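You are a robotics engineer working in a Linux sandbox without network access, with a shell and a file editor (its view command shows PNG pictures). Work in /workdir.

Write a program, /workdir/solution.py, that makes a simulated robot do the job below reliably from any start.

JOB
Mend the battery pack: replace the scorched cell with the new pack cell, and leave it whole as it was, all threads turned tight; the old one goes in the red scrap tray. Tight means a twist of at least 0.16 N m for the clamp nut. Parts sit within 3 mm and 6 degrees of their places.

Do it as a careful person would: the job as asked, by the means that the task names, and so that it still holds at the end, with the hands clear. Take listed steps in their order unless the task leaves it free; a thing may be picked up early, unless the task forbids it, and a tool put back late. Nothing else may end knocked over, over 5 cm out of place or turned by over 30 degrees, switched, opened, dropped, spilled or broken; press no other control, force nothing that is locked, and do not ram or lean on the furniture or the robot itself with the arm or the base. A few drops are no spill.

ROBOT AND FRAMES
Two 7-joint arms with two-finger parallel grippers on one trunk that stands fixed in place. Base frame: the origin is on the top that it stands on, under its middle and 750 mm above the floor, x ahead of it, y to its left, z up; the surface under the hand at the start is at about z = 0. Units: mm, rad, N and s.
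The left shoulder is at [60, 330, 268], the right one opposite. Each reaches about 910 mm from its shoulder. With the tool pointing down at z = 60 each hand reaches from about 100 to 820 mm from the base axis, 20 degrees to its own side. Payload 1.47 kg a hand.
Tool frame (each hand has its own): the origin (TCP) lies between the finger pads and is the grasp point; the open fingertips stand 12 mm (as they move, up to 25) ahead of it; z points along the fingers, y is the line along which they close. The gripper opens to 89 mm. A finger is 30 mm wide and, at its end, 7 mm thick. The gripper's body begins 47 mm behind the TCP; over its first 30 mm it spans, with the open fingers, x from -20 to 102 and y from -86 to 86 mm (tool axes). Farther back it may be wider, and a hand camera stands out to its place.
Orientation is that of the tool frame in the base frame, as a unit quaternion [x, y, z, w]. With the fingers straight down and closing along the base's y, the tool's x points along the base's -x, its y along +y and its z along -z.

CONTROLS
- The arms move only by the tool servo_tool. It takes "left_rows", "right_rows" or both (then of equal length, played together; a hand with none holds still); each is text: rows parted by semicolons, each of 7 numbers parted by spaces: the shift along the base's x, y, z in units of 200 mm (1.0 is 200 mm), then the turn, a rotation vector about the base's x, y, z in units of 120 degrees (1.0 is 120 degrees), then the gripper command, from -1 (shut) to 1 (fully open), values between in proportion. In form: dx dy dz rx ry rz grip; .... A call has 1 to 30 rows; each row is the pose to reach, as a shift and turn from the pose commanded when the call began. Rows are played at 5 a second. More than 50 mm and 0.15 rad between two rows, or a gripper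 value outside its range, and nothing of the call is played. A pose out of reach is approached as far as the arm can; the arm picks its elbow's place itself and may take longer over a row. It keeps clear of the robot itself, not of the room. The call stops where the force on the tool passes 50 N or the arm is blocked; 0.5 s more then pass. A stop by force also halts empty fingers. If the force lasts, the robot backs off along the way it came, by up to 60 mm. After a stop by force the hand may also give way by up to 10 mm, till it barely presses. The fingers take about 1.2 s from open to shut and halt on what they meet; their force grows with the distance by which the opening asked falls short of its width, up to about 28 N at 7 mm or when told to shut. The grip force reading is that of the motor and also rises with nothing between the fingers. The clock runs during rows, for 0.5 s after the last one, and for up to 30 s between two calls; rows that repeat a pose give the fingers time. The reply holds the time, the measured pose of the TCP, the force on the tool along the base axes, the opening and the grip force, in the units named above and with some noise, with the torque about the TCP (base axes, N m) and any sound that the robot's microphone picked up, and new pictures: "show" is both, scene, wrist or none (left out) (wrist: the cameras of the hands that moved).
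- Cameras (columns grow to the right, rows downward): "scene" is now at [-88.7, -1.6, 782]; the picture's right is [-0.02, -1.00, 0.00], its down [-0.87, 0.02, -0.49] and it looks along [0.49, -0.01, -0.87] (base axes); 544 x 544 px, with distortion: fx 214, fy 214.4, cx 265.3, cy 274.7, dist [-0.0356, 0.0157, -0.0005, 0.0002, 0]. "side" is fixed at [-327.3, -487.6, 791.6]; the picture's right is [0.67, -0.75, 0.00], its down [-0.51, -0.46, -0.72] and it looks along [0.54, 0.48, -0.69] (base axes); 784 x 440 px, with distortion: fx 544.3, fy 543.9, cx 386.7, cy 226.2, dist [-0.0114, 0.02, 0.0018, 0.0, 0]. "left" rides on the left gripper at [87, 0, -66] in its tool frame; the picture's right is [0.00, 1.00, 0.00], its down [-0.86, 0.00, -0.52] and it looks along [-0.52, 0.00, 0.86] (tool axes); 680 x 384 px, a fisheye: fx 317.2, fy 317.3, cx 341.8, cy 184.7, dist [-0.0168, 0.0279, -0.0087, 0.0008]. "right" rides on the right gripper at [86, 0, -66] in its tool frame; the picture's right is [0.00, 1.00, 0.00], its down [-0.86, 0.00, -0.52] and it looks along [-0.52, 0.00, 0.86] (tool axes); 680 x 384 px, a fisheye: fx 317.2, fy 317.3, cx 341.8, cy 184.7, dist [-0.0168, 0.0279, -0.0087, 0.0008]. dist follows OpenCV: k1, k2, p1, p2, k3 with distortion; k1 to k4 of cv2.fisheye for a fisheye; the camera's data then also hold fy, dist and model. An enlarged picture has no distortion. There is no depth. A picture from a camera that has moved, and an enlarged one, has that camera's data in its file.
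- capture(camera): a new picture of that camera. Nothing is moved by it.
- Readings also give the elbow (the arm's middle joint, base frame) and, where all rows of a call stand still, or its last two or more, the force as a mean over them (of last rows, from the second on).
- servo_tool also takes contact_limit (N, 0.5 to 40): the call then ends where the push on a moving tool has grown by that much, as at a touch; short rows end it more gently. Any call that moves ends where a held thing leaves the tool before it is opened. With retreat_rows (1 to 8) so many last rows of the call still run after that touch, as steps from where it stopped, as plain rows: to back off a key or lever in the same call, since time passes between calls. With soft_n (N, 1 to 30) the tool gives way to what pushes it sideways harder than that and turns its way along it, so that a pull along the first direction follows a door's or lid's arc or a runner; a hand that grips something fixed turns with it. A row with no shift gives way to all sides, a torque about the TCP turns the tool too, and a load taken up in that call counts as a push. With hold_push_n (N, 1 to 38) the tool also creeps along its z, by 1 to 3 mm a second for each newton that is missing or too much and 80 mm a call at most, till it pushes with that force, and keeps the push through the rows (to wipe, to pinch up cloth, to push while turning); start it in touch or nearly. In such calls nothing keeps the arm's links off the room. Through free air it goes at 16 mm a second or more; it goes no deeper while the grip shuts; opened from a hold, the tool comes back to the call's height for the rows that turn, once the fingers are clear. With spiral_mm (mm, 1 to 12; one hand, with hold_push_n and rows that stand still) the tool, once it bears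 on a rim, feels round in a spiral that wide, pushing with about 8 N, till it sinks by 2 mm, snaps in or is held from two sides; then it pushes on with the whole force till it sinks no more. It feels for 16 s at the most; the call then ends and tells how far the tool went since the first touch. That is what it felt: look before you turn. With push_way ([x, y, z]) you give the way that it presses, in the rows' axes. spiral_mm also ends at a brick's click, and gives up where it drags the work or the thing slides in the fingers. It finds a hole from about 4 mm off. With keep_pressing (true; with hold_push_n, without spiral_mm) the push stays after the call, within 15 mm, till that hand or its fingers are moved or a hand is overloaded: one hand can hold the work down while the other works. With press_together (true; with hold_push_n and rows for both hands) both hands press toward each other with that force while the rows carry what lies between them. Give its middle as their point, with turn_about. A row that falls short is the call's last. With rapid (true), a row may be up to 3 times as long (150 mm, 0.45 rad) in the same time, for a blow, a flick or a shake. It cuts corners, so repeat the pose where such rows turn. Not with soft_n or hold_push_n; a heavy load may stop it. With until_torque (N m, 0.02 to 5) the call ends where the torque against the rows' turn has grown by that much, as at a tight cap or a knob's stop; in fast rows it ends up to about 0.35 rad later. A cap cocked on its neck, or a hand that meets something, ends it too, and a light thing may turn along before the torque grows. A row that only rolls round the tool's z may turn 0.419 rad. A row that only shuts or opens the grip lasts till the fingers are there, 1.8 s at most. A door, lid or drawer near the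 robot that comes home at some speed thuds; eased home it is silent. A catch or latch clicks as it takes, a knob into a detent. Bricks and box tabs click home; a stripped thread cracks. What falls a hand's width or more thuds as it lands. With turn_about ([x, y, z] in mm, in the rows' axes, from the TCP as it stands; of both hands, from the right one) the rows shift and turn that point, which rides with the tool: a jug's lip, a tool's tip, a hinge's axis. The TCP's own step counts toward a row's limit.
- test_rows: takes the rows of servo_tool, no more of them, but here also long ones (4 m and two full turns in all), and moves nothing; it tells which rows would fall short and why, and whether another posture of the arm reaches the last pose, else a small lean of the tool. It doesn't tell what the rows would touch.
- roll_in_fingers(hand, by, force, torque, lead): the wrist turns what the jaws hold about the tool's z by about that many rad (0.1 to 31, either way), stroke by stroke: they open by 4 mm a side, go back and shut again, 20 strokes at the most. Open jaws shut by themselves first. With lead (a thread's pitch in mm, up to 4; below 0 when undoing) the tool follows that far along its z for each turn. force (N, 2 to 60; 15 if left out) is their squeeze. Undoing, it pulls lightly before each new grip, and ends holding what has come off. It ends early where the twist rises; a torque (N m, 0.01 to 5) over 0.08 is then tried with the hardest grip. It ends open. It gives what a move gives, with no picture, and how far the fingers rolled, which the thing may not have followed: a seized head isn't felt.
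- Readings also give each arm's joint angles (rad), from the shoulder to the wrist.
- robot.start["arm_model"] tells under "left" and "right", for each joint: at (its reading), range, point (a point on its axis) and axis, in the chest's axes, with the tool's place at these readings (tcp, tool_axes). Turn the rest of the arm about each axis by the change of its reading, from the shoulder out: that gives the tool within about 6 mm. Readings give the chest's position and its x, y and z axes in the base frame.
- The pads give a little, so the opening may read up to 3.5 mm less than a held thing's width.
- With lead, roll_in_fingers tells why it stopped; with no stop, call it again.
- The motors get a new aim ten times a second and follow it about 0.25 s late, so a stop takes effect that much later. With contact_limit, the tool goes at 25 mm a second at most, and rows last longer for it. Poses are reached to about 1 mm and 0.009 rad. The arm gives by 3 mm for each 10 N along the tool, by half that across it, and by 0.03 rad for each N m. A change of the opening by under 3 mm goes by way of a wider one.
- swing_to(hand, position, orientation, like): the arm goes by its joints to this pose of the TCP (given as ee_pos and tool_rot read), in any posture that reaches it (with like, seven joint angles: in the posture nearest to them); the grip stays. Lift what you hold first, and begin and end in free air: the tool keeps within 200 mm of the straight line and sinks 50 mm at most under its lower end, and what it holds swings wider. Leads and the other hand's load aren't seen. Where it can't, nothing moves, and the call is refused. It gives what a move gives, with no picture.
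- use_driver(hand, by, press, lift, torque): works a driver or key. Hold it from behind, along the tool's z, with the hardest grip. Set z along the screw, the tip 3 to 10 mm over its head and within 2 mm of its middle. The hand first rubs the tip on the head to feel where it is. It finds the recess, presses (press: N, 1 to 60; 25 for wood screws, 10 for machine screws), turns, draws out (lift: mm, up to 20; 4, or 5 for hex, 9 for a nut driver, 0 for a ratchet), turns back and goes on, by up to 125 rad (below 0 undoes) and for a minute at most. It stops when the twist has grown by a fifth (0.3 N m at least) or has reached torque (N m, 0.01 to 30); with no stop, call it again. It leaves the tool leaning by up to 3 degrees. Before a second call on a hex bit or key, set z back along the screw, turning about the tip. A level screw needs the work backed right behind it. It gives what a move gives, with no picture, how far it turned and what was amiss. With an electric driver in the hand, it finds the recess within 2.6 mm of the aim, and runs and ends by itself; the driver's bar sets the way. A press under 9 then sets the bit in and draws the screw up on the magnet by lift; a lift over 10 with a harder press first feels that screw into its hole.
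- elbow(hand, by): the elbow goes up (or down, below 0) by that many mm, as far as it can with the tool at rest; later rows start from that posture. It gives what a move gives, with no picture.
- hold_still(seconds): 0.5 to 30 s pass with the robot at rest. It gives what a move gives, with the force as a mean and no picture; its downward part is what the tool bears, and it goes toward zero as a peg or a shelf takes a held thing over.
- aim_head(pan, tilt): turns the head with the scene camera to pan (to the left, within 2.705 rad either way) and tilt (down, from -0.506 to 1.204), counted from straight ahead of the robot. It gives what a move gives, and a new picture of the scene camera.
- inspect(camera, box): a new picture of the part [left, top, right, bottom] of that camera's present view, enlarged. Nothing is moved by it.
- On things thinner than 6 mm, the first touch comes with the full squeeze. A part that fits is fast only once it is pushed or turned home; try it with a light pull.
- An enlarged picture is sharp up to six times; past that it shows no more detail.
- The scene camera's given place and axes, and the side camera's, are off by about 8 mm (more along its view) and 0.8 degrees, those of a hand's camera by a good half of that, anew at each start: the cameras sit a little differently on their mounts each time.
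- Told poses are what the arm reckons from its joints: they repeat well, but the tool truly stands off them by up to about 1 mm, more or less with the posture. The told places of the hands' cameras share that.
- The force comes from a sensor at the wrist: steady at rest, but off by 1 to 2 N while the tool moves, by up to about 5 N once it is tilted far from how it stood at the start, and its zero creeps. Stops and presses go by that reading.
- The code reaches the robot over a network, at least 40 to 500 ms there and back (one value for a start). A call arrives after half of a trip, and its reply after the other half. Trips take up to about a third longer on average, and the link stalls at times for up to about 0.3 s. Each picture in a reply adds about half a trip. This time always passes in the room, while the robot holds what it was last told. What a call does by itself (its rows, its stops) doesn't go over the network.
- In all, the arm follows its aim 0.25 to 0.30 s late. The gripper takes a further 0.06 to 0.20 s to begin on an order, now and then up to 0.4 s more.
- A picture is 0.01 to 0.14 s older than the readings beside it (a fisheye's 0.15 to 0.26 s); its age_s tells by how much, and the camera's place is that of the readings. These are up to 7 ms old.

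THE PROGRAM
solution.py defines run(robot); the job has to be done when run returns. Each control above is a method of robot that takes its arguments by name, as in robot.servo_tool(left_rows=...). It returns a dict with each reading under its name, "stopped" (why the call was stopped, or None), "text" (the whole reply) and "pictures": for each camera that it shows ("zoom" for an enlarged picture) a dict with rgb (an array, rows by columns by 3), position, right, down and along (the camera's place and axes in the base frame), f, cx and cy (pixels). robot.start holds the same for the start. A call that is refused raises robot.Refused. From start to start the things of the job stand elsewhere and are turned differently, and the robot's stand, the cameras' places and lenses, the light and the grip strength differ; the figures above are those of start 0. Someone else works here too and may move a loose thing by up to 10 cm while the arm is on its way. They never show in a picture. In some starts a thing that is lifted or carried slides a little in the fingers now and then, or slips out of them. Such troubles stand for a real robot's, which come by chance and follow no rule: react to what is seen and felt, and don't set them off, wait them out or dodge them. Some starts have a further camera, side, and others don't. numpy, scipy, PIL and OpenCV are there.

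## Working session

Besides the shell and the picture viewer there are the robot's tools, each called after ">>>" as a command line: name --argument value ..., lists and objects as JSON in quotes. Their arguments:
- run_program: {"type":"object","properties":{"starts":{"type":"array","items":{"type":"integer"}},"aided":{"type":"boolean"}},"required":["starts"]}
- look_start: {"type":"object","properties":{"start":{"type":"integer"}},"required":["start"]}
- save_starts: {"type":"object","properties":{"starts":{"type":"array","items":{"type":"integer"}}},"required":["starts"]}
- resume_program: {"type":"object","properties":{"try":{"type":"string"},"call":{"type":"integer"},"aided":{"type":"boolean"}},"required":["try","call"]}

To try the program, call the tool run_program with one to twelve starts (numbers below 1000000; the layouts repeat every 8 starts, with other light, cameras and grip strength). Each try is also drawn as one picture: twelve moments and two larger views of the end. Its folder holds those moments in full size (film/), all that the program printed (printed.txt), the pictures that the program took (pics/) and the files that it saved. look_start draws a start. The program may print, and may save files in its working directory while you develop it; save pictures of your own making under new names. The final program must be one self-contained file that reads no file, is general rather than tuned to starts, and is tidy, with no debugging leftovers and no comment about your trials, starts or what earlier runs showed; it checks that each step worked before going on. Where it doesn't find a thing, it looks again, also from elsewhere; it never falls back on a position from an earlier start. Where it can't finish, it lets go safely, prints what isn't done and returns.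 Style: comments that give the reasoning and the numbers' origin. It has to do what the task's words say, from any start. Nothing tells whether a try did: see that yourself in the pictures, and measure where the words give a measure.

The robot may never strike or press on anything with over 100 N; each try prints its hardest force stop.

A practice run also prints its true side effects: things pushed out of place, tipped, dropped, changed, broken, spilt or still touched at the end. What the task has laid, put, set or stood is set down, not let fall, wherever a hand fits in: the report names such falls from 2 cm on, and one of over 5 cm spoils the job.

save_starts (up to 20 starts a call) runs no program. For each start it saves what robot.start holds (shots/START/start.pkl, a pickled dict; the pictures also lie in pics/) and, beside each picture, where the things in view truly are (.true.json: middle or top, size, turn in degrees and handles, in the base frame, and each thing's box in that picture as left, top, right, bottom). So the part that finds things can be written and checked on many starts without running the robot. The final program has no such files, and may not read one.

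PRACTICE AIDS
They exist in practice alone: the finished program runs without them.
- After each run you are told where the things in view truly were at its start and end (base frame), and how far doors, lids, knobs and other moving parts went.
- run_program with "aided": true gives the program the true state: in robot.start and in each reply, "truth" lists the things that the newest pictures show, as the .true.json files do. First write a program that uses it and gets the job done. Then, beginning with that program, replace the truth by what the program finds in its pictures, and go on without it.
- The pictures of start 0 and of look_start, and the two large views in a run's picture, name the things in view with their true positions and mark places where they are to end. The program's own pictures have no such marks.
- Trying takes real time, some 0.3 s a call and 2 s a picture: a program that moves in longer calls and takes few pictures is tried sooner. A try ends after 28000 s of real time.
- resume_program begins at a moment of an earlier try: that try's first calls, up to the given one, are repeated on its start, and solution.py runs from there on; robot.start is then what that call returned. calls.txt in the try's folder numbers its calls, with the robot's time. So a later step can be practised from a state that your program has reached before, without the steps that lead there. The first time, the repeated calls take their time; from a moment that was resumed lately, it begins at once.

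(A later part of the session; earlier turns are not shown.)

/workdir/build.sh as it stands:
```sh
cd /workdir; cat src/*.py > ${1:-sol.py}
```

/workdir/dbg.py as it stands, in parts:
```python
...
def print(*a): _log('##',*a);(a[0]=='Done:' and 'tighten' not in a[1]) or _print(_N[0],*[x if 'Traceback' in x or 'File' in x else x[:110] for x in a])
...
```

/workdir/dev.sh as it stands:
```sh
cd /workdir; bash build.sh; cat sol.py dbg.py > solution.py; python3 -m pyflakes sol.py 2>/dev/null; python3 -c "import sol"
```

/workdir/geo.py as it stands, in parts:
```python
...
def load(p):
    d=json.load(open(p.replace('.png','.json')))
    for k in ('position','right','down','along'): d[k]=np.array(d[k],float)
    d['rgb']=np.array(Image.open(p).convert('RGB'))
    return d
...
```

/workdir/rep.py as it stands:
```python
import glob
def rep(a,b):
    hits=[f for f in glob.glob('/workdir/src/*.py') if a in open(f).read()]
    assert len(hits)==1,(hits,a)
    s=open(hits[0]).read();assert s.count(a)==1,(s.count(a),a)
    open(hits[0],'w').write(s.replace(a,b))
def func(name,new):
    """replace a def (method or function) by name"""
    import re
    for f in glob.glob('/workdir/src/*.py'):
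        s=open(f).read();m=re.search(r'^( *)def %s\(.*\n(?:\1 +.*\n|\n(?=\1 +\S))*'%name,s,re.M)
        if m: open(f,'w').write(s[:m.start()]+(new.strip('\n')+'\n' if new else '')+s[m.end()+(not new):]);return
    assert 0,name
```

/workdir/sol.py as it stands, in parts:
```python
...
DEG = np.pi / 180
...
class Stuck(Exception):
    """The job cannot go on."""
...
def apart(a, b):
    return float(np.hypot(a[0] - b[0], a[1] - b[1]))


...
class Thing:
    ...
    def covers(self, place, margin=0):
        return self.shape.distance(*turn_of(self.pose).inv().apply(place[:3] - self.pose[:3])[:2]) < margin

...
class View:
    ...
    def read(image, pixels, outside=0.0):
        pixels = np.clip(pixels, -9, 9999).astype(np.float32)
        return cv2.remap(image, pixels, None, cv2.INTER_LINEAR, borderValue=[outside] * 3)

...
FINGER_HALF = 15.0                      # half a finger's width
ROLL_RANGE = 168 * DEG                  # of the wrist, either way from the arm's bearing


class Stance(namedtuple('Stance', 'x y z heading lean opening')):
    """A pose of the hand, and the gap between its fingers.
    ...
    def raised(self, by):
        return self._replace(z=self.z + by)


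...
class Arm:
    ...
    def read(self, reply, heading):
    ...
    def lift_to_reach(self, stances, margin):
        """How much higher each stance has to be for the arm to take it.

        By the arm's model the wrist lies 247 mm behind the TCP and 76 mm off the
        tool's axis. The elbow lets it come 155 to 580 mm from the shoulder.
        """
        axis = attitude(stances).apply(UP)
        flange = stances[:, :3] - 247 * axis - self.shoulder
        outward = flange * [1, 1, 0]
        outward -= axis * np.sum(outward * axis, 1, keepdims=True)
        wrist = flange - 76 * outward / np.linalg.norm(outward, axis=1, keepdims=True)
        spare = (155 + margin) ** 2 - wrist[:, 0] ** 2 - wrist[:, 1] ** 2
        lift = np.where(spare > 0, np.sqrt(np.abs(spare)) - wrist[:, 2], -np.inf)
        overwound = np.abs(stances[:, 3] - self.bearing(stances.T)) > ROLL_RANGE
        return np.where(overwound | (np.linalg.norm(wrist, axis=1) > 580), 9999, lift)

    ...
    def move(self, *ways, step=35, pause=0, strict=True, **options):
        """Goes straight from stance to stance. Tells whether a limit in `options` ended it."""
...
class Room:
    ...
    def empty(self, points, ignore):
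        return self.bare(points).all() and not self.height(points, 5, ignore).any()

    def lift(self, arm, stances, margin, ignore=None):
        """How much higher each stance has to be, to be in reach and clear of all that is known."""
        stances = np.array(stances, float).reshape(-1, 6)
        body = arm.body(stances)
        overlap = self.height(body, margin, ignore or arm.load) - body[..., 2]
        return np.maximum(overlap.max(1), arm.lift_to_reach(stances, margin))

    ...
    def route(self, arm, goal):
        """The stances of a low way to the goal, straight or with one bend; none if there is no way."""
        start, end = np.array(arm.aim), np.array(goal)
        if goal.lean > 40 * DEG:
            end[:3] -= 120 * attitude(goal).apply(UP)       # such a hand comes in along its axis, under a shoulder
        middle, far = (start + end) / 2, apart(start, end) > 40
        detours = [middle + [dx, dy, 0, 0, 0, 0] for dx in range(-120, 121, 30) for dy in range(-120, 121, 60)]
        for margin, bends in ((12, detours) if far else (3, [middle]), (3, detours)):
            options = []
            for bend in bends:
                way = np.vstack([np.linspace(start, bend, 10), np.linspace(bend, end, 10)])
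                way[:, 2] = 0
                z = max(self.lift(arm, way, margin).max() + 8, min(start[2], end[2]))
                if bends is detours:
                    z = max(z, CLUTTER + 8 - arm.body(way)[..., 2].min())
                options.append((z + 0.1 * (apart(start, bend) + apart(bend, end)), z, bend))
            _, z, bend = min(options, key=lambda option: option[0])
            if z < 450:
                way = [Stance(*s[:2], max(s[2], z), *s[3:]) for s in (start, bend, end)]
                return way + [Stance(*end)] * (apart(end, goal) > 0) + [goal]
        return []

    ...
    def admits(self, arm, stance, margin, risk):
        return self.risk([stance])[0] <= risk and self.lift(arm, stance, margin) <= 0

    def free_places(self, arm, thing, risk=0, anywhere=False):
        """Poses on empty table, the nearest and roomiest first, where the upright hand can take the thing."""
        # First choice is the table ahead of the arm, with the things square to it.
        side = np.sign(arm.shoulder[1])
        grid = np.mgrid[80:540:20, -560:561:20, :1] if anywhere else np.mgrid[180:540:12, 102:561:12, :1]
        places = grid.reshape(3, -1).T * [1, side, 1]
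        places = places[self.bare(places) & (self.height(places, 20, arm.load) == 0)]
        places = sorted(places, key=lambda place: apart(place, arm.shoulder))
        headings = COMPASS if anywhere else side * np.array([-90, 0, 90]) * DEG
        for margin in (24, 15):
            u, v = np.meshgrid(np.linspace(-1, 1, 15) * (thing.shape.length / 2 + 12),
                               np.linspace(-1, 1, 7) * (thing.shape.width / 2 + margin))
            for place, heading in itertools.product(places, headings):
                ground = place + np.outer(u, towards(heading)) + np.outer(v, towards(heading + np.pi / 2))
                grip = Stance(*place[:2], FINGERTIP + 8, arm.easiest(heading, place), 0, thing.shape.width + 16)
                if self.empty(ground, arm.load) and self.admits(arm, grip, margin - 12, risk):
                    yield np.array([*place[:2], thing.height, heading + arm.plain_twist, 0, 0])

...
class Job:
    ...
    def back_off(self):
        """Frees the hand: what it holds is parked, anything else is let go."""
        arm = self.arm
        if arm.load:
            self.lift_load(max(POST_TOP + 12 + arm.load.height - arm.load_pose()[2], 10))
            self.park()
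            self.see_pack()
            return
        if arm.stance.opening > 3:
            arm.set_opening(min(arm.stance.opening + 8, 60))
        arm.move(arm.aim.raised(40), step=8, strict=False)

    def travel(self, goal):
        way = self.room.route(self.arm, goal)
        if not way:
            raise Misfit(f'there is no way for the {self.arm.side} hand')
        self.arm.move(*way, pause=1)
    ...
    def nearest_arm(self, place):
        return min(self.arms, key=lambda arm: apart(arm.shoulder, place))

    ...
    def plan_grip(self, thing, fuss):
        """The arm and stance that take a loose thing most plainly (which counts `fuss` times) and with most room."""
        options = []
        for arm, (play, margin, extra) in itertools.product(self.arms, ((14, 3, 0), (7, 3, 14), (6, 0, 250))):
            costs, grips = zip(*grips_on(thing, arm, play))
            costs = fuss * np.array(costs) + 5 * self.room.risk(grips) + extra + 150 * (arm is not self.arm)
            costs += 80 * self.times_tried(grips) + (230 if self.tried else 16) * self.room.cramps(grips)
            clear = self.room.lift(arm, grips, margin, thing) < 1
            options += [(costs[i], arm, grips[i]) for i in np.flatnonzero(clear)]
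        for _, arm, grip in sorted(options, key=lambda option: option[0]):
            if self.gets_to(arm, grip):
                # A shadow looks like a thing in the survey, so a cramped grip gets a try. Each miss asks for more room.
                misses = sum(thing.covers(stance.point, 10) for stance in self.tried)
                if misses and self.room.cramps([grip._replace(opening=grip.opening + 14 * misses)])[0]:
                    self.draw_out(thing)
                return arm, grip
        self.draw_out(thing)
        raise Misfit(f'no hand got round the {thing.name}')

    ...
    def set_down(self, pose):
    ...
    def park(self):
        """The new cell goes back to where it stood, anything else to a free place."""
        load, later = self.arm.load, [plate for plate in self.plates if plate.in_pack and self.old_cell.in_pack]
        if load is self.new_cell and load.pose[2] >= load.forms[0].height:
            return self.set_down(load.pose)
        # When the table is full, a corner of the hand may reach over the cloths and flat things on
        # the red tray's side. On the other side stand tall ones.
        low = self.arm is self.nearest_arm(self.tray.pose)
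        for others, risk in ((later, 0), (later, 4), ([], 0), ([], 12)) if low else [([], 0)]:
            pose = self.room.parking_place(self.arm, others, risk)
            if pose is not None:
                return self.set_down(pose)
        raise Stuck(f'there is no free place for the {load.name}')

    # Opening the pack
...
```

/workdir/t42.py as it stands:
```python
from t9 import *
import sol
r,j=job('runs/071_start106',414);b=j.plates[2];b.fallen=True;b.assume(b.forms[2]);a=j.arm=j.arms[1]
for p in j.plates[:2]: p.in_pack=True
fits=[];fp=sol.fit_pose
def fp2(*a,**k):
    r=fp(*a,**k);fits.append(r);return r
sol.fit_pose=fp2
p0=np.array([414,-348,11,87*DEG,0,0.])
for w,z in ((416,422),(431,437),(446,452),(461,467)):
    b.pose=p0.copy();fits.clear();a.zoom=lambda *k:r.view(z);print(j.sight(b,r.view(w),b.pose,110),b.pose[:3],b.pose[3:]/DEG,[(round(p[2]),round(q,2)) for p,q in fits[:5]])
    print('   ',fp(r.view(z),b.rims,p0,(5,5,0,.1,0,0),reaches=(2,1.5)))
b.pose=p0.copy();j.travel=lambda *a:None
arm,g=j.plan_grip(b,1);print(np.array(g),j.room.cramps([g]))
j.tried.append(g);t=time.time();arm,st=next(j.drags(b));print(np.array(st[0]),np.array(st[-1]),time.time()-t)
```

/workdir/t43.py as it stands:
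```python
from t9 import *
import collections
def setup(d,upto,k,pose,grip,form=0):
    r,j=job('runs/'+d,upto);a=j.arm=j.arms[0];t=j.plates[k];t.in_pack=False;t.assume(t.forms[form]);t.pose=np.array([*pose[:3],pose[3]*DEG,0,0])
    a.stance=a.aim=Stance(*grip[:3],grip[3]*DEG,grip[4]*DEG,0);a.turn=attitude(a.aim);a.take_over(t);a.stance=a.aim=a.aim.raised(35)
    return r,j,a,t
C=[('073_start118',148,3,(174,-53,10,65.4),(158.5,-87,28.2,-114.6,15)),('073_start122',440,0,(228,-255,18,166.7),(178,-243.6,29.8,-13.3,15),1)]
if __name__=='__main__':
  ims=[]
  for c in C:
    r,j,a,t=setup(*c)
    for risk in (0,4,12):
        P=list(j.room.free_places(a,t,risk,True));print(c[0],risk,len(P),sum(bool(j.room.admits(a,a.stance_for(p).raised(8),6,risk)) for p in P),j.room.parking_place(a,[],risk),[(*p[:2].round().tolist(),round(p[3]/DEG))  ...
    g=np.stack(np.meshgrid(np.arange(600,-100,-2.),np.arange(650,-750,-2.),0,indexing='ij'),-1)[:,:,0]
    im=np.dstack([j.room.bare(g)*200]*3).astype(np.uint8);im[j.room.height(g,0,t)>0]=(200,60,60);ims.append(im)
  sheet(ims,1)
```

```bash
cd /workdir && python3 - <<'E'
import json,glob,re,collections
seen=collections.defaultdict(set)
for f in glob.glob('runs/*/*.json')+glob.glob('runs/*/*.txt'):
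    s=open(f).read()
    if 'flange' in s:
        for m in re.finditer(r'flange.{0,90}',s):
            seen[f.split('/')[1]].add(m.group(0)[:90]);break
for k in sorted(seen): print(k,list(seen[k])[:2])
E
```

```text
004_start3 ["flange', 'centre': [28.0, -185.0, 25.0], 'size': [48.0, 48.0, 49.0], 'yaw': -102.0, 'tilt'"]
016_start16 ['flange", "centre": [28.0, -185.0, 25.0], "size": [48.0, 48.0, 49.0], "yaw": -102.0, "tilt"']
016_start18 ['flange", "centre": [28.0, -185.0, 25.0], "size": [48.0, 48.0, 49.0], "yaw": -102.0, "tilt"']
016_start19 ['flange", "centre": [28.0, -185.0, 25.0], "size": [48.0, 48.0, 49.0], "yaw": -102.0, "tilt"']
016_start20 ['flange", "centre": [28.0, -185.0, 25.0], "size": [48.0, 48.0, 49.0], "yaw": -102.0, "tilt"']
016_start21 ['flange", "centre": [28.0, -185.0, 25.0], "size": [48.0, 48.0, 49.0], "yaw": -102.0, "tilt"']
016_start23 ['flange", "centre": [28.0, -185.0, 25.0], "size": [48.0, 48.0, 49.0], "yaw": -102.0, "tilt"']
```

```bash
cd /workdir && tail -n 40 runs/073_start125/log.txt | cut -c1-260
```

```text
406 t638 PRIOR protection board ERR [ 0.8 -1.4 -9.3] -0.1 tilt 175
407 t640 take_off/park/set_down l [ 153. -180.3 50.4] f [ 0.2 -0.1 2.8] tq -0.02 w 33.9 g 27.8 q [ 1.5 0.4 -0. 2.1 -0.1 0.7 1.4]  
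408 t644 take_off/park/set_down/feel l [ 152.4 -179.9 30.8] f [-0.3 0. 0.7] tq -0.01 w 33.9 g 27.8 q [ 1.4 0.5 -0. 2.1 -0.1 0.6 1.5] stopped in row 12 (left hand): the force on the tool changed by as much as was asked; the commanded pose now l 
409 t645 take_off/park/set_down/release/set_opening l [ 153.7 -180.4 31.2] f [0.1 0. 0.6] tq -0.01 w 42.0 g 0.0 q [ 1.2 0.5 0.2 2. -0.2 0.6 1.6]  
410 t647 take_off/park/set_down l [ 153.2 -180.3 61. ] f [-0.1 0. 1.3] tq -0.01 w 42.0 g 0.0 q [ 1.2 0.4 0.2 2. -0.2 0.7 1.6]  
410 t647 ROUTE [ 152. -180. 166. -0. 4.] [186. 89. 230. -0. 2.] [280. 478. 400. 0. 0.]
411 t648 take_off/locate/lookouts/use/_travel2/travel l [ 153.1 -180.2 136.5] f [-0.3 0.1 1.5] tq -0.01 w 42.0 g 0.1 q [ 1.2 0.3 0.3 2. -0.2 0.9 1.5]  
411 t648 ## Trying again: the left arm did not get where it was sent
412 t650 back_off/set_opening l [ 153.2 -180.3 135.6] f [-0.2 0.2 1. ] tq -0.01 w 50.0 g 0.1 q [ 1.2 0.3 0.3 2. -0.2 0.9 1.5]  
413 t650 back_off l [ 153. -180.2 136.8] f [-0.3 0.3 0.8] tq -0.01 w 50.0 g 0.0 q [ 1.2 0.3 0.3 2. -0.2 0.9 1.5]  
413 t650 ROUTE [ 153. -180. 168. -0. 3.] [186. 89. 268. -0. 2.] [280. 478. 400. 0. 0.]
414 t652 take_off/pick_up/locate/lookouts/use/_travel2/travel l [ 153. -180.1 136.7] f [ 0.1 -0.1 0.6] tq 0.0 w 50.0 g 0.1 q [ 1.2 0.3 0.3 2. -0.2 0.9 1.5]  
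414 t652 ## Trying again: the left arm did not get where it was sent
415 t653 back_off/set_opening l [ 153. -180.1 136.7] f [-0.1 0.1 1. ] tq -0.01 w 58.1 g 0.0 q [ 1.2 0.3 0.3 2. -0.2 0.9 1.5]  
416 t654 back_off l [ 153.2 -180.2 138.8] f [-0.2 0.3 0.9] tq -0.01 w 58.1 g 0.1 q [ 1.2 0.3 0.3 2. -0.2 0.9 1.5]  
416 t654 ROUTE [ 153. -180. 168. -0. 3.] [187. 89. 269. -0. 2.] [280. 478. 400. 0. 0.]
417 t655 take_off/pick_up/locate/lookouts/use/_travel2/travel l [ 153.1 -180.1 138.6] f [-0.2 -0.1 0.9] tq 0.0 w 58.1 g 0.0 q [ 1.2 0.3 0.3 2. -0.2 0.9 1.5]  
417 t655 ## Trying again: the left arm did not get where it was sent
418 t657 back_off/set_opening l [ 153.1 -179.9 139.3] f [ 0.1 -0.1 1. ] tq -0.02 w 59.8 g 0.0 q [ 1.2 0.3 0.3 2. -0.2 0.9 1.5]  
419 t658 back_off l [ 152.8 -180. 141.4] f [0.3 0.2 1. ] tq -0.01 w 59.8 g 0.1 q [ 1.2 0.3 0.3 2. -0.1 0.9 1.5]  
419 t658 ROUTE [ 153. -180. 167. -0. 3.] [186. 89. 271. -0. 2.] [280. 478. 400. 0. 0.]
420 t659 take_off/pick_up/locate/lookouts/use/_travel2/travel l [ 152.8 -179.9 141.1] f [0.1 0.3 1. ] tq -0.02 w 59.8 g 0.0 q [ 1.2 0.3 0.3 2. -0.1 0.9 1.5]  
420 t659 ## Trying again: the left arm did not get where it was sent
421 t660 back_off/set_opening l [ 152.8 -179.9 141.2] f [0.2 0.3 0.9] tq -0.01 w 59.8 g 0.0 q [ 1.2 0.3 0.3 2. -0.1 0.9 1.5]  
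422 t660 back_off l [ 152.8 -179.9 141.2] f [0.1 0.1 1.3] tq -0.01 w 59.8 g 0.2 q [ 1.2 0.3 0.3 2. -0.1 0.9 1.5]  
422 t660 ROUTE [ 153. -180. 167. -0. 3.] [186. 89. 271. -0. 2.] [280. 478. 400. 0. 0.]
423 t662 take_off/pick_up/locate/lookouts/use/_travel2/travel l [ 152.8 -179.9 141.2] f [0.2 0.5 1.1] tq -0.01 w 59.8 g 0.1 q [ 1.2 0.3 0.3 2. -0.1 0.9 1.5]  
423 t662 ## Trying again: the left arm did not get where it was sent
424 t662 back_off/set_opening l [ 152.8 -179.9 141.2] f [0.1 0.1 1.2] tq -0.01 w 59.8 g 0.0 q [ 1.2 0.3 0.3 2. -0.1 0.9 1.5]  
425 t664 back_off l [ 152.8 -179.9 141.2] f [0.2 0.2 1. ] tq -0.01 w 59.8 g 0.0 q [ 1.2 0.3 0.3 2. -0.1 0.9 1.5]  
425 t664 ROUTE [ 153. -180. 167. -0. 3.] [186. 89. 271. -0. 2.] [280. 478. 400. 0. 0.]
426 t665 take_off/pick_up/locate/lookouts/use/_travel2/travel l [ 152.8 -179.9 141.2] f [-0.1 0.2 1.3] tq -0.01 w 59.8 g 0.2 q [ 1.2 0.3 0.3 2. -0.1 0.9 1.5]  
426 t665 ## Trying again: the left arm did not get where it was sent
426 t665 ## Giving up: it did not work in 9 attempts
426 t665 ## Not done: taking off the protection board; taking off the pressure pad; taking off the bus bar; finding the scorched cell; putting the scorched cell in the red tray; fitting the new cell; fitting the bus bar; fitting the pressure pad; fitting the p
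427 t666 finish/back_off/set_opening l [ 152.8 -179.9 141.2] f [0. 0.2 1.3] tq -0.01 w 59.8 g 0.1 q [ 1.2 0.3 0.3 2. -0.1 0.9 1.5]  
428 t666 finish/back_off l [ 152.8 -179.9 141.2] f [0.1 0.3 1.1] tq 0.0 w 59.8 g 0.0 q [ 1.2 0.3 0.3 2. -0.1 0.9 1.5]  
428 t666 ROUTE [ 153. -180. 167. -0. 3.] [186. 89. 271. -0. 2.] [280. 478. 400. 0. 0.]
429 t668 finish/_travel2/travel l [ 152.8 -179.9 141.2] f [-0.1 0.1 1.2] tq -0.01 w 59.8 g 0.1 q [ 1.2 0.3 0.3 2. -0.1 0.9 1.5]  
429 t668 ## Not done: taking the hand back to its rest (the left arm did not get where it was sent)
```

```bash
cd /workdir && tail -n 32 runs/073_start119/log.txt | cut -c1-240
```

```text
171 t376 PRIOR lid ERR [-1.6 1. -9.2] -0.1 tilt 163
172 t378 take_off/park/set_down l [ 158.1 -221.6 57.3] f [-0.9 -0.7 0.2] tq -0.07 w 40.0 g 27.5 q [ 1.1 0.9 0.3 1.3 0.2 1.4 -2.4]  
173 t382 take_off/park/set_down/feel l [ 158. -222.1 33.6] f [-0.4 -0.9 1. ] tq -0.03 w 40.0 g 27.7 q [ 1.1 0.9 0.3 1.3 0.1 1.4 -2.4] stopped in row 14 (left hand): the force on the tool changed by as much as was asked; the commanded pose n
174 t383 take_off/park/set_down/release/set_opening l [ 158. -222.1 33.5] f [-0.5 -0.6 0.4] tq -0.03 w 48.1 g 0.0 q [ 1.1 0.9 0.3 1.3 0.1 1.4 -2.4]  
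175 t385 take_off/park/set_down l [ 158. -222.5 63.7] f [-0.3 -0.9 0.9] tq -0.06 w 48.1 g 0.0 q [ 1. 0.9 0.3 1.3 0.1 1.4 -2.4]  
175 t385 ## Trying again: there is no way for the left hand
176 t386 back_off/set_opening l [ 157.9 -222.3 63.8] f [-0.6 -0.8 0.7] tq -0.07 w 55.9 g 0.1 q [ 1. 0.9 0.3 1.3 0.1 1.4 -2.4]  
177 t388 back_off l [ 157.6 -221.8 103.8] f [-0.5 -0.7 0.8] tq -0.04 w 55.9 g 0.0 q [ 1. 0.8 0.3 1.3 0.2 1.5 -2.4]  
177 t388 ## Trying again: there is no way for the left hand
178 t389 back_off/set_opening l [ 157.5 -221.7 103.4] f [-0.7 -0.8 0.8] tq -0.08 w 60.0 g 0.1 q [ 1. 0.8 0.3 1.3 0.2 1.5 -2.4]  
179 t391 back_off l [ 157.6 -221.9 143.5] f [-0.9 -0.9 0.4] tq -0.08 w 60.0 g 0.0 q [ 1. 0.8 0.3 1.2 0.2 1.6 -2.4]  
179 t391 ## Trying again: there is no way for the left hand
180 t392 back_off/set_opening l [ 157.7 -222. 143.2] f [-1. -1. 0.5] tq -0.09 w 60.0 g 0.0 q [ 1. 0.8 0.3 1.2 0.2 1.6 -2.4]  
181 t394 back_off l [ 157.8 -222.1 183.8] f [-0.6 -0.6 0.7] tq -0.05 w 60.0 g 0.0 q [ 1. 0.8 0.4 1.2 0.2 1.7 -2.3]  
181 t394 ## Trying again: there is no way for the left hand
182 t396 back_off/set_opening l [ 157.9 -222. 183.4] f [-0.6 -0.7 0.7] tq -0.06 w 60.0 g 0.1 q [ 1. 0.8 0.4 1.1 0.2 1.7 -2.3]  
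183 t397 back_off l [ 157.6 -222.5 223.7] f [-0.9 -0.9 0.4] tq -0.08 w 60.0 g 0.1 q [ 1. 0.7 0.4 1. 0.2 1.8 -2.3]  
183 t397 ## Trying again: there is no way for the left hand
184 t398 back_off/set_opening l [ 157.8 -222.5 223.6] f [-0.7 -1. 0.6] tq -0.08 w 60.0 g 0.1 q [ 1. 0.7 0.4 1. 0.2 1.8 -2.3]  
185 t400 back_off l [ 157.9 -222.2 262.9] f [-0.7 -0.7 0.2] tq -0.07 w 60.0 g 0.0 q [ 1. 0.8 0.4 0.9 0.2 1.9 -2.3]  
185 t400 ## Trying again: there is no way for the left hand
186 t402 back_off/set_opening l [ 158.2 -222.2 262.9] f [-0.8 -0.7 0.4] tq -0.07 w 60.0 g 0.1 q [ 1. 0.8 0.4 0.9 0.2 1.9 -2.3]  
187 t404 back_off l [ 158.1 -222.3 303. ] f [-0.7 -1.2 0.5] tq -0.1 w 60.0 g 0.2 q [ 1.1 0.8 0.4 0.6 0.1 2.1 -2.2]  
187 t404 ## Trying again: there is no way for the left hand
188 t405 back_off/set_opening l [ 158.3 -222.2 303.2] f [-0.7 -1.2 0.7] tq -0.1 w 60.0 g 0.0 q [ 1.1 0.8 0.4 0.6 0.1 2.1 -2.2]  
189 t406 back_off l [ 157.4 -221.6 317.9] f [-1.3 -0.9 0.5] tq -0.09 w 60.0 g 0.0 q [ 1.1 1. 0.4 0.4 0.1 2.2 -2.2]  
189 t406 ## Trying again: there is no way for the left hand
189 t406 ## Giving up: it did not work in 9 attempts
189 t406 ## Not done: taking off the lid; taking off the protection board; taking off the pressure pad; taking off the bus bar; finding the scorched cell; putting the scorched cell in the red tray; fitting the new cell; fitting the bus bar;
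190 t407 finish/back_off/set_opening l [ 157.5 -221.5 317.8] f [-1.1 -0.8 0.7] tq -0.08 w 60.0 g 0.0 q [ 1.1 0.9 0.4 0.4 0.1 2.2 -2.2]  
191 t408 finish/back_off l [ 157.6 -220. 321. ] f [-0.8 -0.7 1.2] tq -0.07 w 60.0 g 0.0 q [ 1.1 0.9 0.4 0.4 0.1 2.2 -2.2]  
191 t408 ## Not done: taking the hand back to its rest (there is no way for the left hand)
```

```bash
cd /workdir && cat > p74.py <<'E'
from rep import *
rep("""        options = []
        for arm, (play, margin, extra) in itertools.product(self.arms, ((14, 3, 0), (7, 3, 14), (6, 0, 250))):""",
"""        options, misses = [], sum(thing.covers(stance.point, 10) for stance in self.tried if stance.opening)
        for arm, (play, margin, extra) in itertools.product(self.arms, ((14, 3, 0), (7, 3, 14), (6, 0, 250))):""")
rep("(230 if self.tried else 16)","(230 if misses else 16)")
rep("""                misses = sum(thing.covers(stance.point, 10) for stance in self.tried)
""","")
rep("""        return self.risk([stance])[0] <= risk and self.lift(arm, stance, margin) <= 0
""",'''        """A risk is taken with the cloths and flat things on the right, not with the tall ones on the left."""
        return self.risk([stance])[0] <= risk * (stance.y < 150) and self.lift(arm, stance, margin) <= 0
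''')
rep("""                if self.empty(ground, arm.load) and self.admits(arm, grip, margin - 12, risk):
""","""                # Between the columns, the surveys do not tell pale things from the table.
                ahead = ground[:, 0].min() > arm.shoulder[0]
                if ahead and self.empty(ground, arm.load) and self.admits(arm, grip, margin - 12, risk):
""")
rep("""        # When the table is full, a corner of the hand may reach over the cloths and flat things on
        # the red tray's side. On the other side stand tall ones.
        low = self.arm is self.nearest_arm(self.tray.pose)
        for others, risk in ((later, 0), (later, 4), ([], 0), ([], 12)) if low else [([], 0)]:
""","""        # When the table is full, a corner of the hand may reach over the things round a place.
        for others, risk in ((later, 0), (later, 4), ([], 0), ([], 12)):
""")
rep("""                z = max(self.lift(arm, way, margin).max() + 8, min(start[2], end[2]))
""","""                lifts = self.lift(arm, way, margin)
                if lifts[0] == OUT_OF_REACH:
                    lifts[0] = start[2]         # the hand is there, whatever the arm's model says
                z = max(lifts.max() + 8, min(start[2], end[2]))
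""")
rep("> 580), 9999, lift)","> 580), OUT_OF_REACH, lift)")
rep("""ROLL_RANGE = 168 * DEG                  # of the wrist, either way from the arm's bearing
""","""ROLL_RANGE = 168 * DEG                  # of the wrist, either way from the arm's bearing
OUT_OF_REACH = 9999.0                   # the lift for a stance that no lift brings into reach
""")
rep("""        arm.move(arm.aim.raised(40), step=8, strict=False)
""","""        arm.move(arm.aim.raised(40), step=8, strict=False)
        # Far over on the other side, the hand may be at the end of its reach or hemmed in by the other arm.
        nearer = Stance(*0.94 * arm.aim.point + 0.06 * arm.ready.point, *arm.aim[3:])
        if apart(arm.aim, arm.shoulder) > 480 and self.room.lift(arm, nearer, 8) <= 0:
            arm.move(nearer, step=8, strict=False)
""")
E
python3 p74.py && bash build.sh && time python3 t43.py; python3 t32.py > t32_now.txt; diff t32_before.txt t32_now.txt; python3 t42.py | tail; grep -n "9999" sol.py
```

```text
073_start118 0 0 0 None []
073_start118 4 0 0 None []
073_start118 12 0 0 None []
073_start122 0 1 0 None [(160.0, -200.0, 510)]
073_start122 4 4 1 [ 160.  -200.    18.     8.9    0.     0. ] [(140.0, -200.0, 240), (140.0, -200.0, 240), (160.0, -200.0, 330), (160.0, -200.0, 510)]
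073_start122 12 4 1 [ 160.  -200.    18.     8.9    0.     0. ] [(140.0, -200.0, 240), (140.0, -200.0, 240), (160.0, -200.0, 330), (160.0, -200.0, 510)]
1c1
< 053_start84 bus bar [ 100.7 -317.1] foot 218.2 ('drag', 'l head 68 lean -30 off 70 by [-9. 59.] [0. 0.]') 3s
---
> 053_start84 bus bar [ 100.7 -317.1] foot 218.2 ('drag', 'l head 68 lean -30 off 70 by [-9. 59.] [0. 0.]') 2s
7c7
< 048_start70 pressure pad [193.  -5.] foot 223.10000000000002 ('drag', 'r head 134 lean 0 off 0 by [  0. -30.] [0. 0.]') 1s
---
> 048_start70 pressure pad [193.  -5.] foot 223.10000000000002 ('drag', 'r head 74 lean 0 off 30 by [-25. -87.] [0. 0.]') 1s
14c14
< 053_start84 bus bar [211. -20.] foot 218.2 ('drag', 'l head 59 lean 30 off 10 by [  0. -60.] [-30.   0.]') 1s
---
> 053_start84 bus bar [211. -20.] foot 218.2 ('drag', 'l head 0 lean 30 off 65 by [  0. -90.] [-30.   0.]') 1s
0.6041666666666666 [ 413.32 -348.6    11.  ] [87.44  0.    0.  ] [(11, np.float64(0.69)), (12, np.float64(0.69)), (12, np.float64(0.67)), (11, np.float64(0.6))]
    (array([ 413.34, -348.46,   11.  ,    1.53,    0.  ,    0.  ]), np.float64(0.6354166666666666))
0.53125 [ 413.47 -348.67   11.  ] [87.48  0.    0.  ] [(12, np.float64(0.53)), (12, np.float64(0.53)), (11, np.float64(0.58)), (11, np.float64(0.53)), (11, np.float64(0.09))]
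    (array([ 413.46, -348.67,   11.  ,    1.53,    0.  ,    0.  ]), np.float64(0.5416666666666666))
0.59375 [ 413.32 -348.52   11.  ] [87.48  0.    0.  ] [(12, np.float64(0.59)), (12, np.float64(0.59)), (11, np.float64(0.68)), (11, np.float64(0.59)), (11, np.float64(0.08))]
    (array([ 413.32, -348.5 ,   11.  ,    1.53,    0.  ,    0.  ]), np.float64(0.5833333333333334))
0.5833333333333334 [ 413.35 -348.52   11.  ] [87.45  0.    0.  ] [(12, np.float64(0.54)), (12, np.float64(0.54)), (11, np.float64(0.62)), (11, np.float64(0.58)), (11, np.float64(0.12))]
    (array([ 413.36, -348.47,   11.  ,    1.53,    0.  ,    0.  ]), np.float64(0.59375))
[ 414.   -348.     26.3     1.52    0.     41.  ] [False]
[ 414.   -348.     36.      2.04    0.      0.  ] [ 384.04 -346.43   36.      2.04    0.      0.  ] 0.6579558849334717
307:        return np.clip(self.project(np.vstack([ring, ring - thing.height * UP])), -9999, 9999)
318:        pixels = np.clip(pixels, -9, 9999).astype(np.float32)
509:OUT_OF_REACH = 9999.0                   # the lift for a stance that no lift brings into reach
real	0m24.361s
user	0m24.384s
sys	0m0.160s
```

View /workdir/m.png

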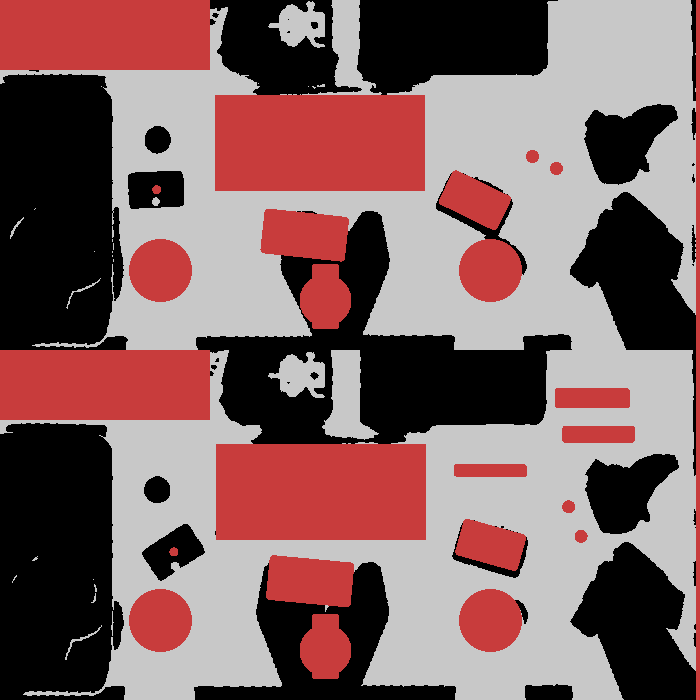

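```bash
cd /workdir && cat > p75.py <<'E'
from rep import *
rep("""        raise Stuck(f'there is no free place for the {load.name}')
""","""        if load.pose[2] > load.height + 4:
            raise Stuck(f'there is no free place for the {load.name}')
        self.set_down(load.pose)        # it was taken from the table, so there at least is room
""")
E
python3 p75.py && bash dev.sh && awk 'length>120' sol.py; python3 -c "import ast;ast.parse(open('solution.py').read())"; cat dbg.py | head -80; cp -r src src_bak74
```

```text
# ---- development log (not part of the program)
import time as _time, sys as _sys, pickle as _pickle
np.set_printoptions(precision=1,suppress=True,linewidth=220)
_LOG=open('log.txt','w');_N=[0,0.0];_TRUTH={}
def _log(*a): _LOG.write(' '.join(' '.join(str(x).split()) for x in (_N[0],'t%.0f'%_N[1],*a))+'\n');_LOG.flush()
_print=print
def print(*a): _log('##',*a);(a[0]=='Done:' and 'tighten' not in a[1]) or _print(_N[0],*[x if 'Traceback' in x or 'File' in x else x[:110] for x in a])
def _p(p): return np.r_[p[:3],np.array(p[3:5])/DEG]
class _Robot:
    def __init__(s,r): s.r=r;s.start=r.start;s.Refused=r.Refused
    def __getattr__(s,k):
        def f(**kw):
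            r=getattr(s.r,k)(**kw);_N[0]+=1;_N[1]=r.get('time',_N[1])
            if r.get('truth'): _TRUTH['t']=r['truth']
            side=kw.get('hand') or ('left' if 'left_rows' in kw else 'right' if 'right_rows' in kw else None)
            st=[];fr=_sys._getframe(1)
            while fr and fr.f_code.co_name not in('persist','run'): st.append(fr.f_code.co_name);fr=fr.f_back
            st='/'.join(x for x in st[::-1] if x not in('play','move'))
            if side and k!='test_rows': _log(st,side[0],np.array(r[side+'_ee_pos']),'f',np.array(r.get(side+'_mean force') or r[side+'_force']),'tq',r[side+'_torque'][2],'w',r[side+'_gripper_width'],'g',r[side+'_grasp_force'],'q',np.array(r[side+'_joint angles']),(r['stopped'] or '')[:110],[l for l in r['text'].split('\n') if not l.startswith(('left','right','chest','head','time','stopped'))] or '')
            else: _log(st,k+(' '+r['text'][:110] if k=='test_rows' else ''))
            return r
        return f
_NAMES={'lid':'pack lid','bus bar':'copper bus bar','left nut':'clamp nut','right nut':'clamp nut','new cell':'pack cell','spacer':'cell spacer','red tray':'red scrap tray'}
def _err(thing,pose):
    ts=[t for t in _TRUTH.get('t',[]) if t['name']==_NAMES.get(thing.name,thing.name)]
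    if not ts: return ''
    c=lambda t:np.array([*t.get('centre',t.get('top'))[:2],t.get('foot_top_z',[0,26])[1]])
    t=min(ts,key=lambda t:np.linalg.norm(c(t)-pose[:3]));return 'ERR %s %.1f tilt %s'%(pose[:3]-c(t),0 if thing.round else wrap(pose[3]-t['yaw']*DEG,np.pi)/DEG,t.get('tilt'))
_Q=[]
def _wrap(owner,name,after):
    old=owner[name] if isinstance(owner,dict) else getattr(owner,name)
    def new(*a,**k):
        r=old(*a,**k);after(r,*a);return r
    owner.__setitem__(name,new) if isinstance(owner,dict) else setattr(owner,name,new)
def _qs():
    s=' '.join('%.2f'%q for q in (_Q if len(_Q)<9 else _Q[:1]+[max(_Q[1:])]+_Q[-3:]));_Q.clear();return s
_wrap(globals(),'fit_pose',lambda r,*a:_Q.append(r[1]))
_wrap(globals(),'mounting',lambda r,*a:_log('  MOUNT',_p(r[0]),r[1][:3]/DEG,r[1][3:],'q %.2f'%r[2],_qs(),'FIX',r[1].round(5).tolist()))
_wrap(Job,'sight',lambda r,s,t,*a:_log('  SIGHT',t.name,r and _p(t.pose),_qs(),r and _err(t,t.pose)))
_wrap(Job,'measure_hold',lambda r,s:_log('  HOLD',s.arm.load.name,s.arm.hold.offset,np.array(s.arm.hold[1:])/DEG,_qs(),_err(s.arm.load,s.arm.load_pose())))
_mh=Job.measure_hold
def _mh2(s):
    a=s.arm;p=a.load_pose();t=a.load;r=_mh(s);_log('  PRIOR',t.name,_err(t,p));return r
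Job.measure_hold=_mh2
_wrap(Job,'touch',lambda r,s,t,*a:_log('  TOUCH',t.name,'%.1f'%r))
_wrap(Job,'calibrate',lambda r,s:_log('  LEAFLET',s.room.drawing+[70.5,100]))
_wrap(Room,'route',lambda r,*a:r and apart(r[0],r[-1])>40 and _log('  ROUTE',*[_p(x).round() for x in r[:3]]))
_run=run
def run(robot):
    try: _run(_Robot(robot))
    except Exception:
        import traceback;print(traceback.format_exc()[-1500:])
_persist=Job.persist
def _persist2(s,*a):
    try: return _persist(s,*a)
    except Stuck: raise
    except Exception:
        import traceback;_log(traceback.format_exc());raise
Job.persist=_persist2
```

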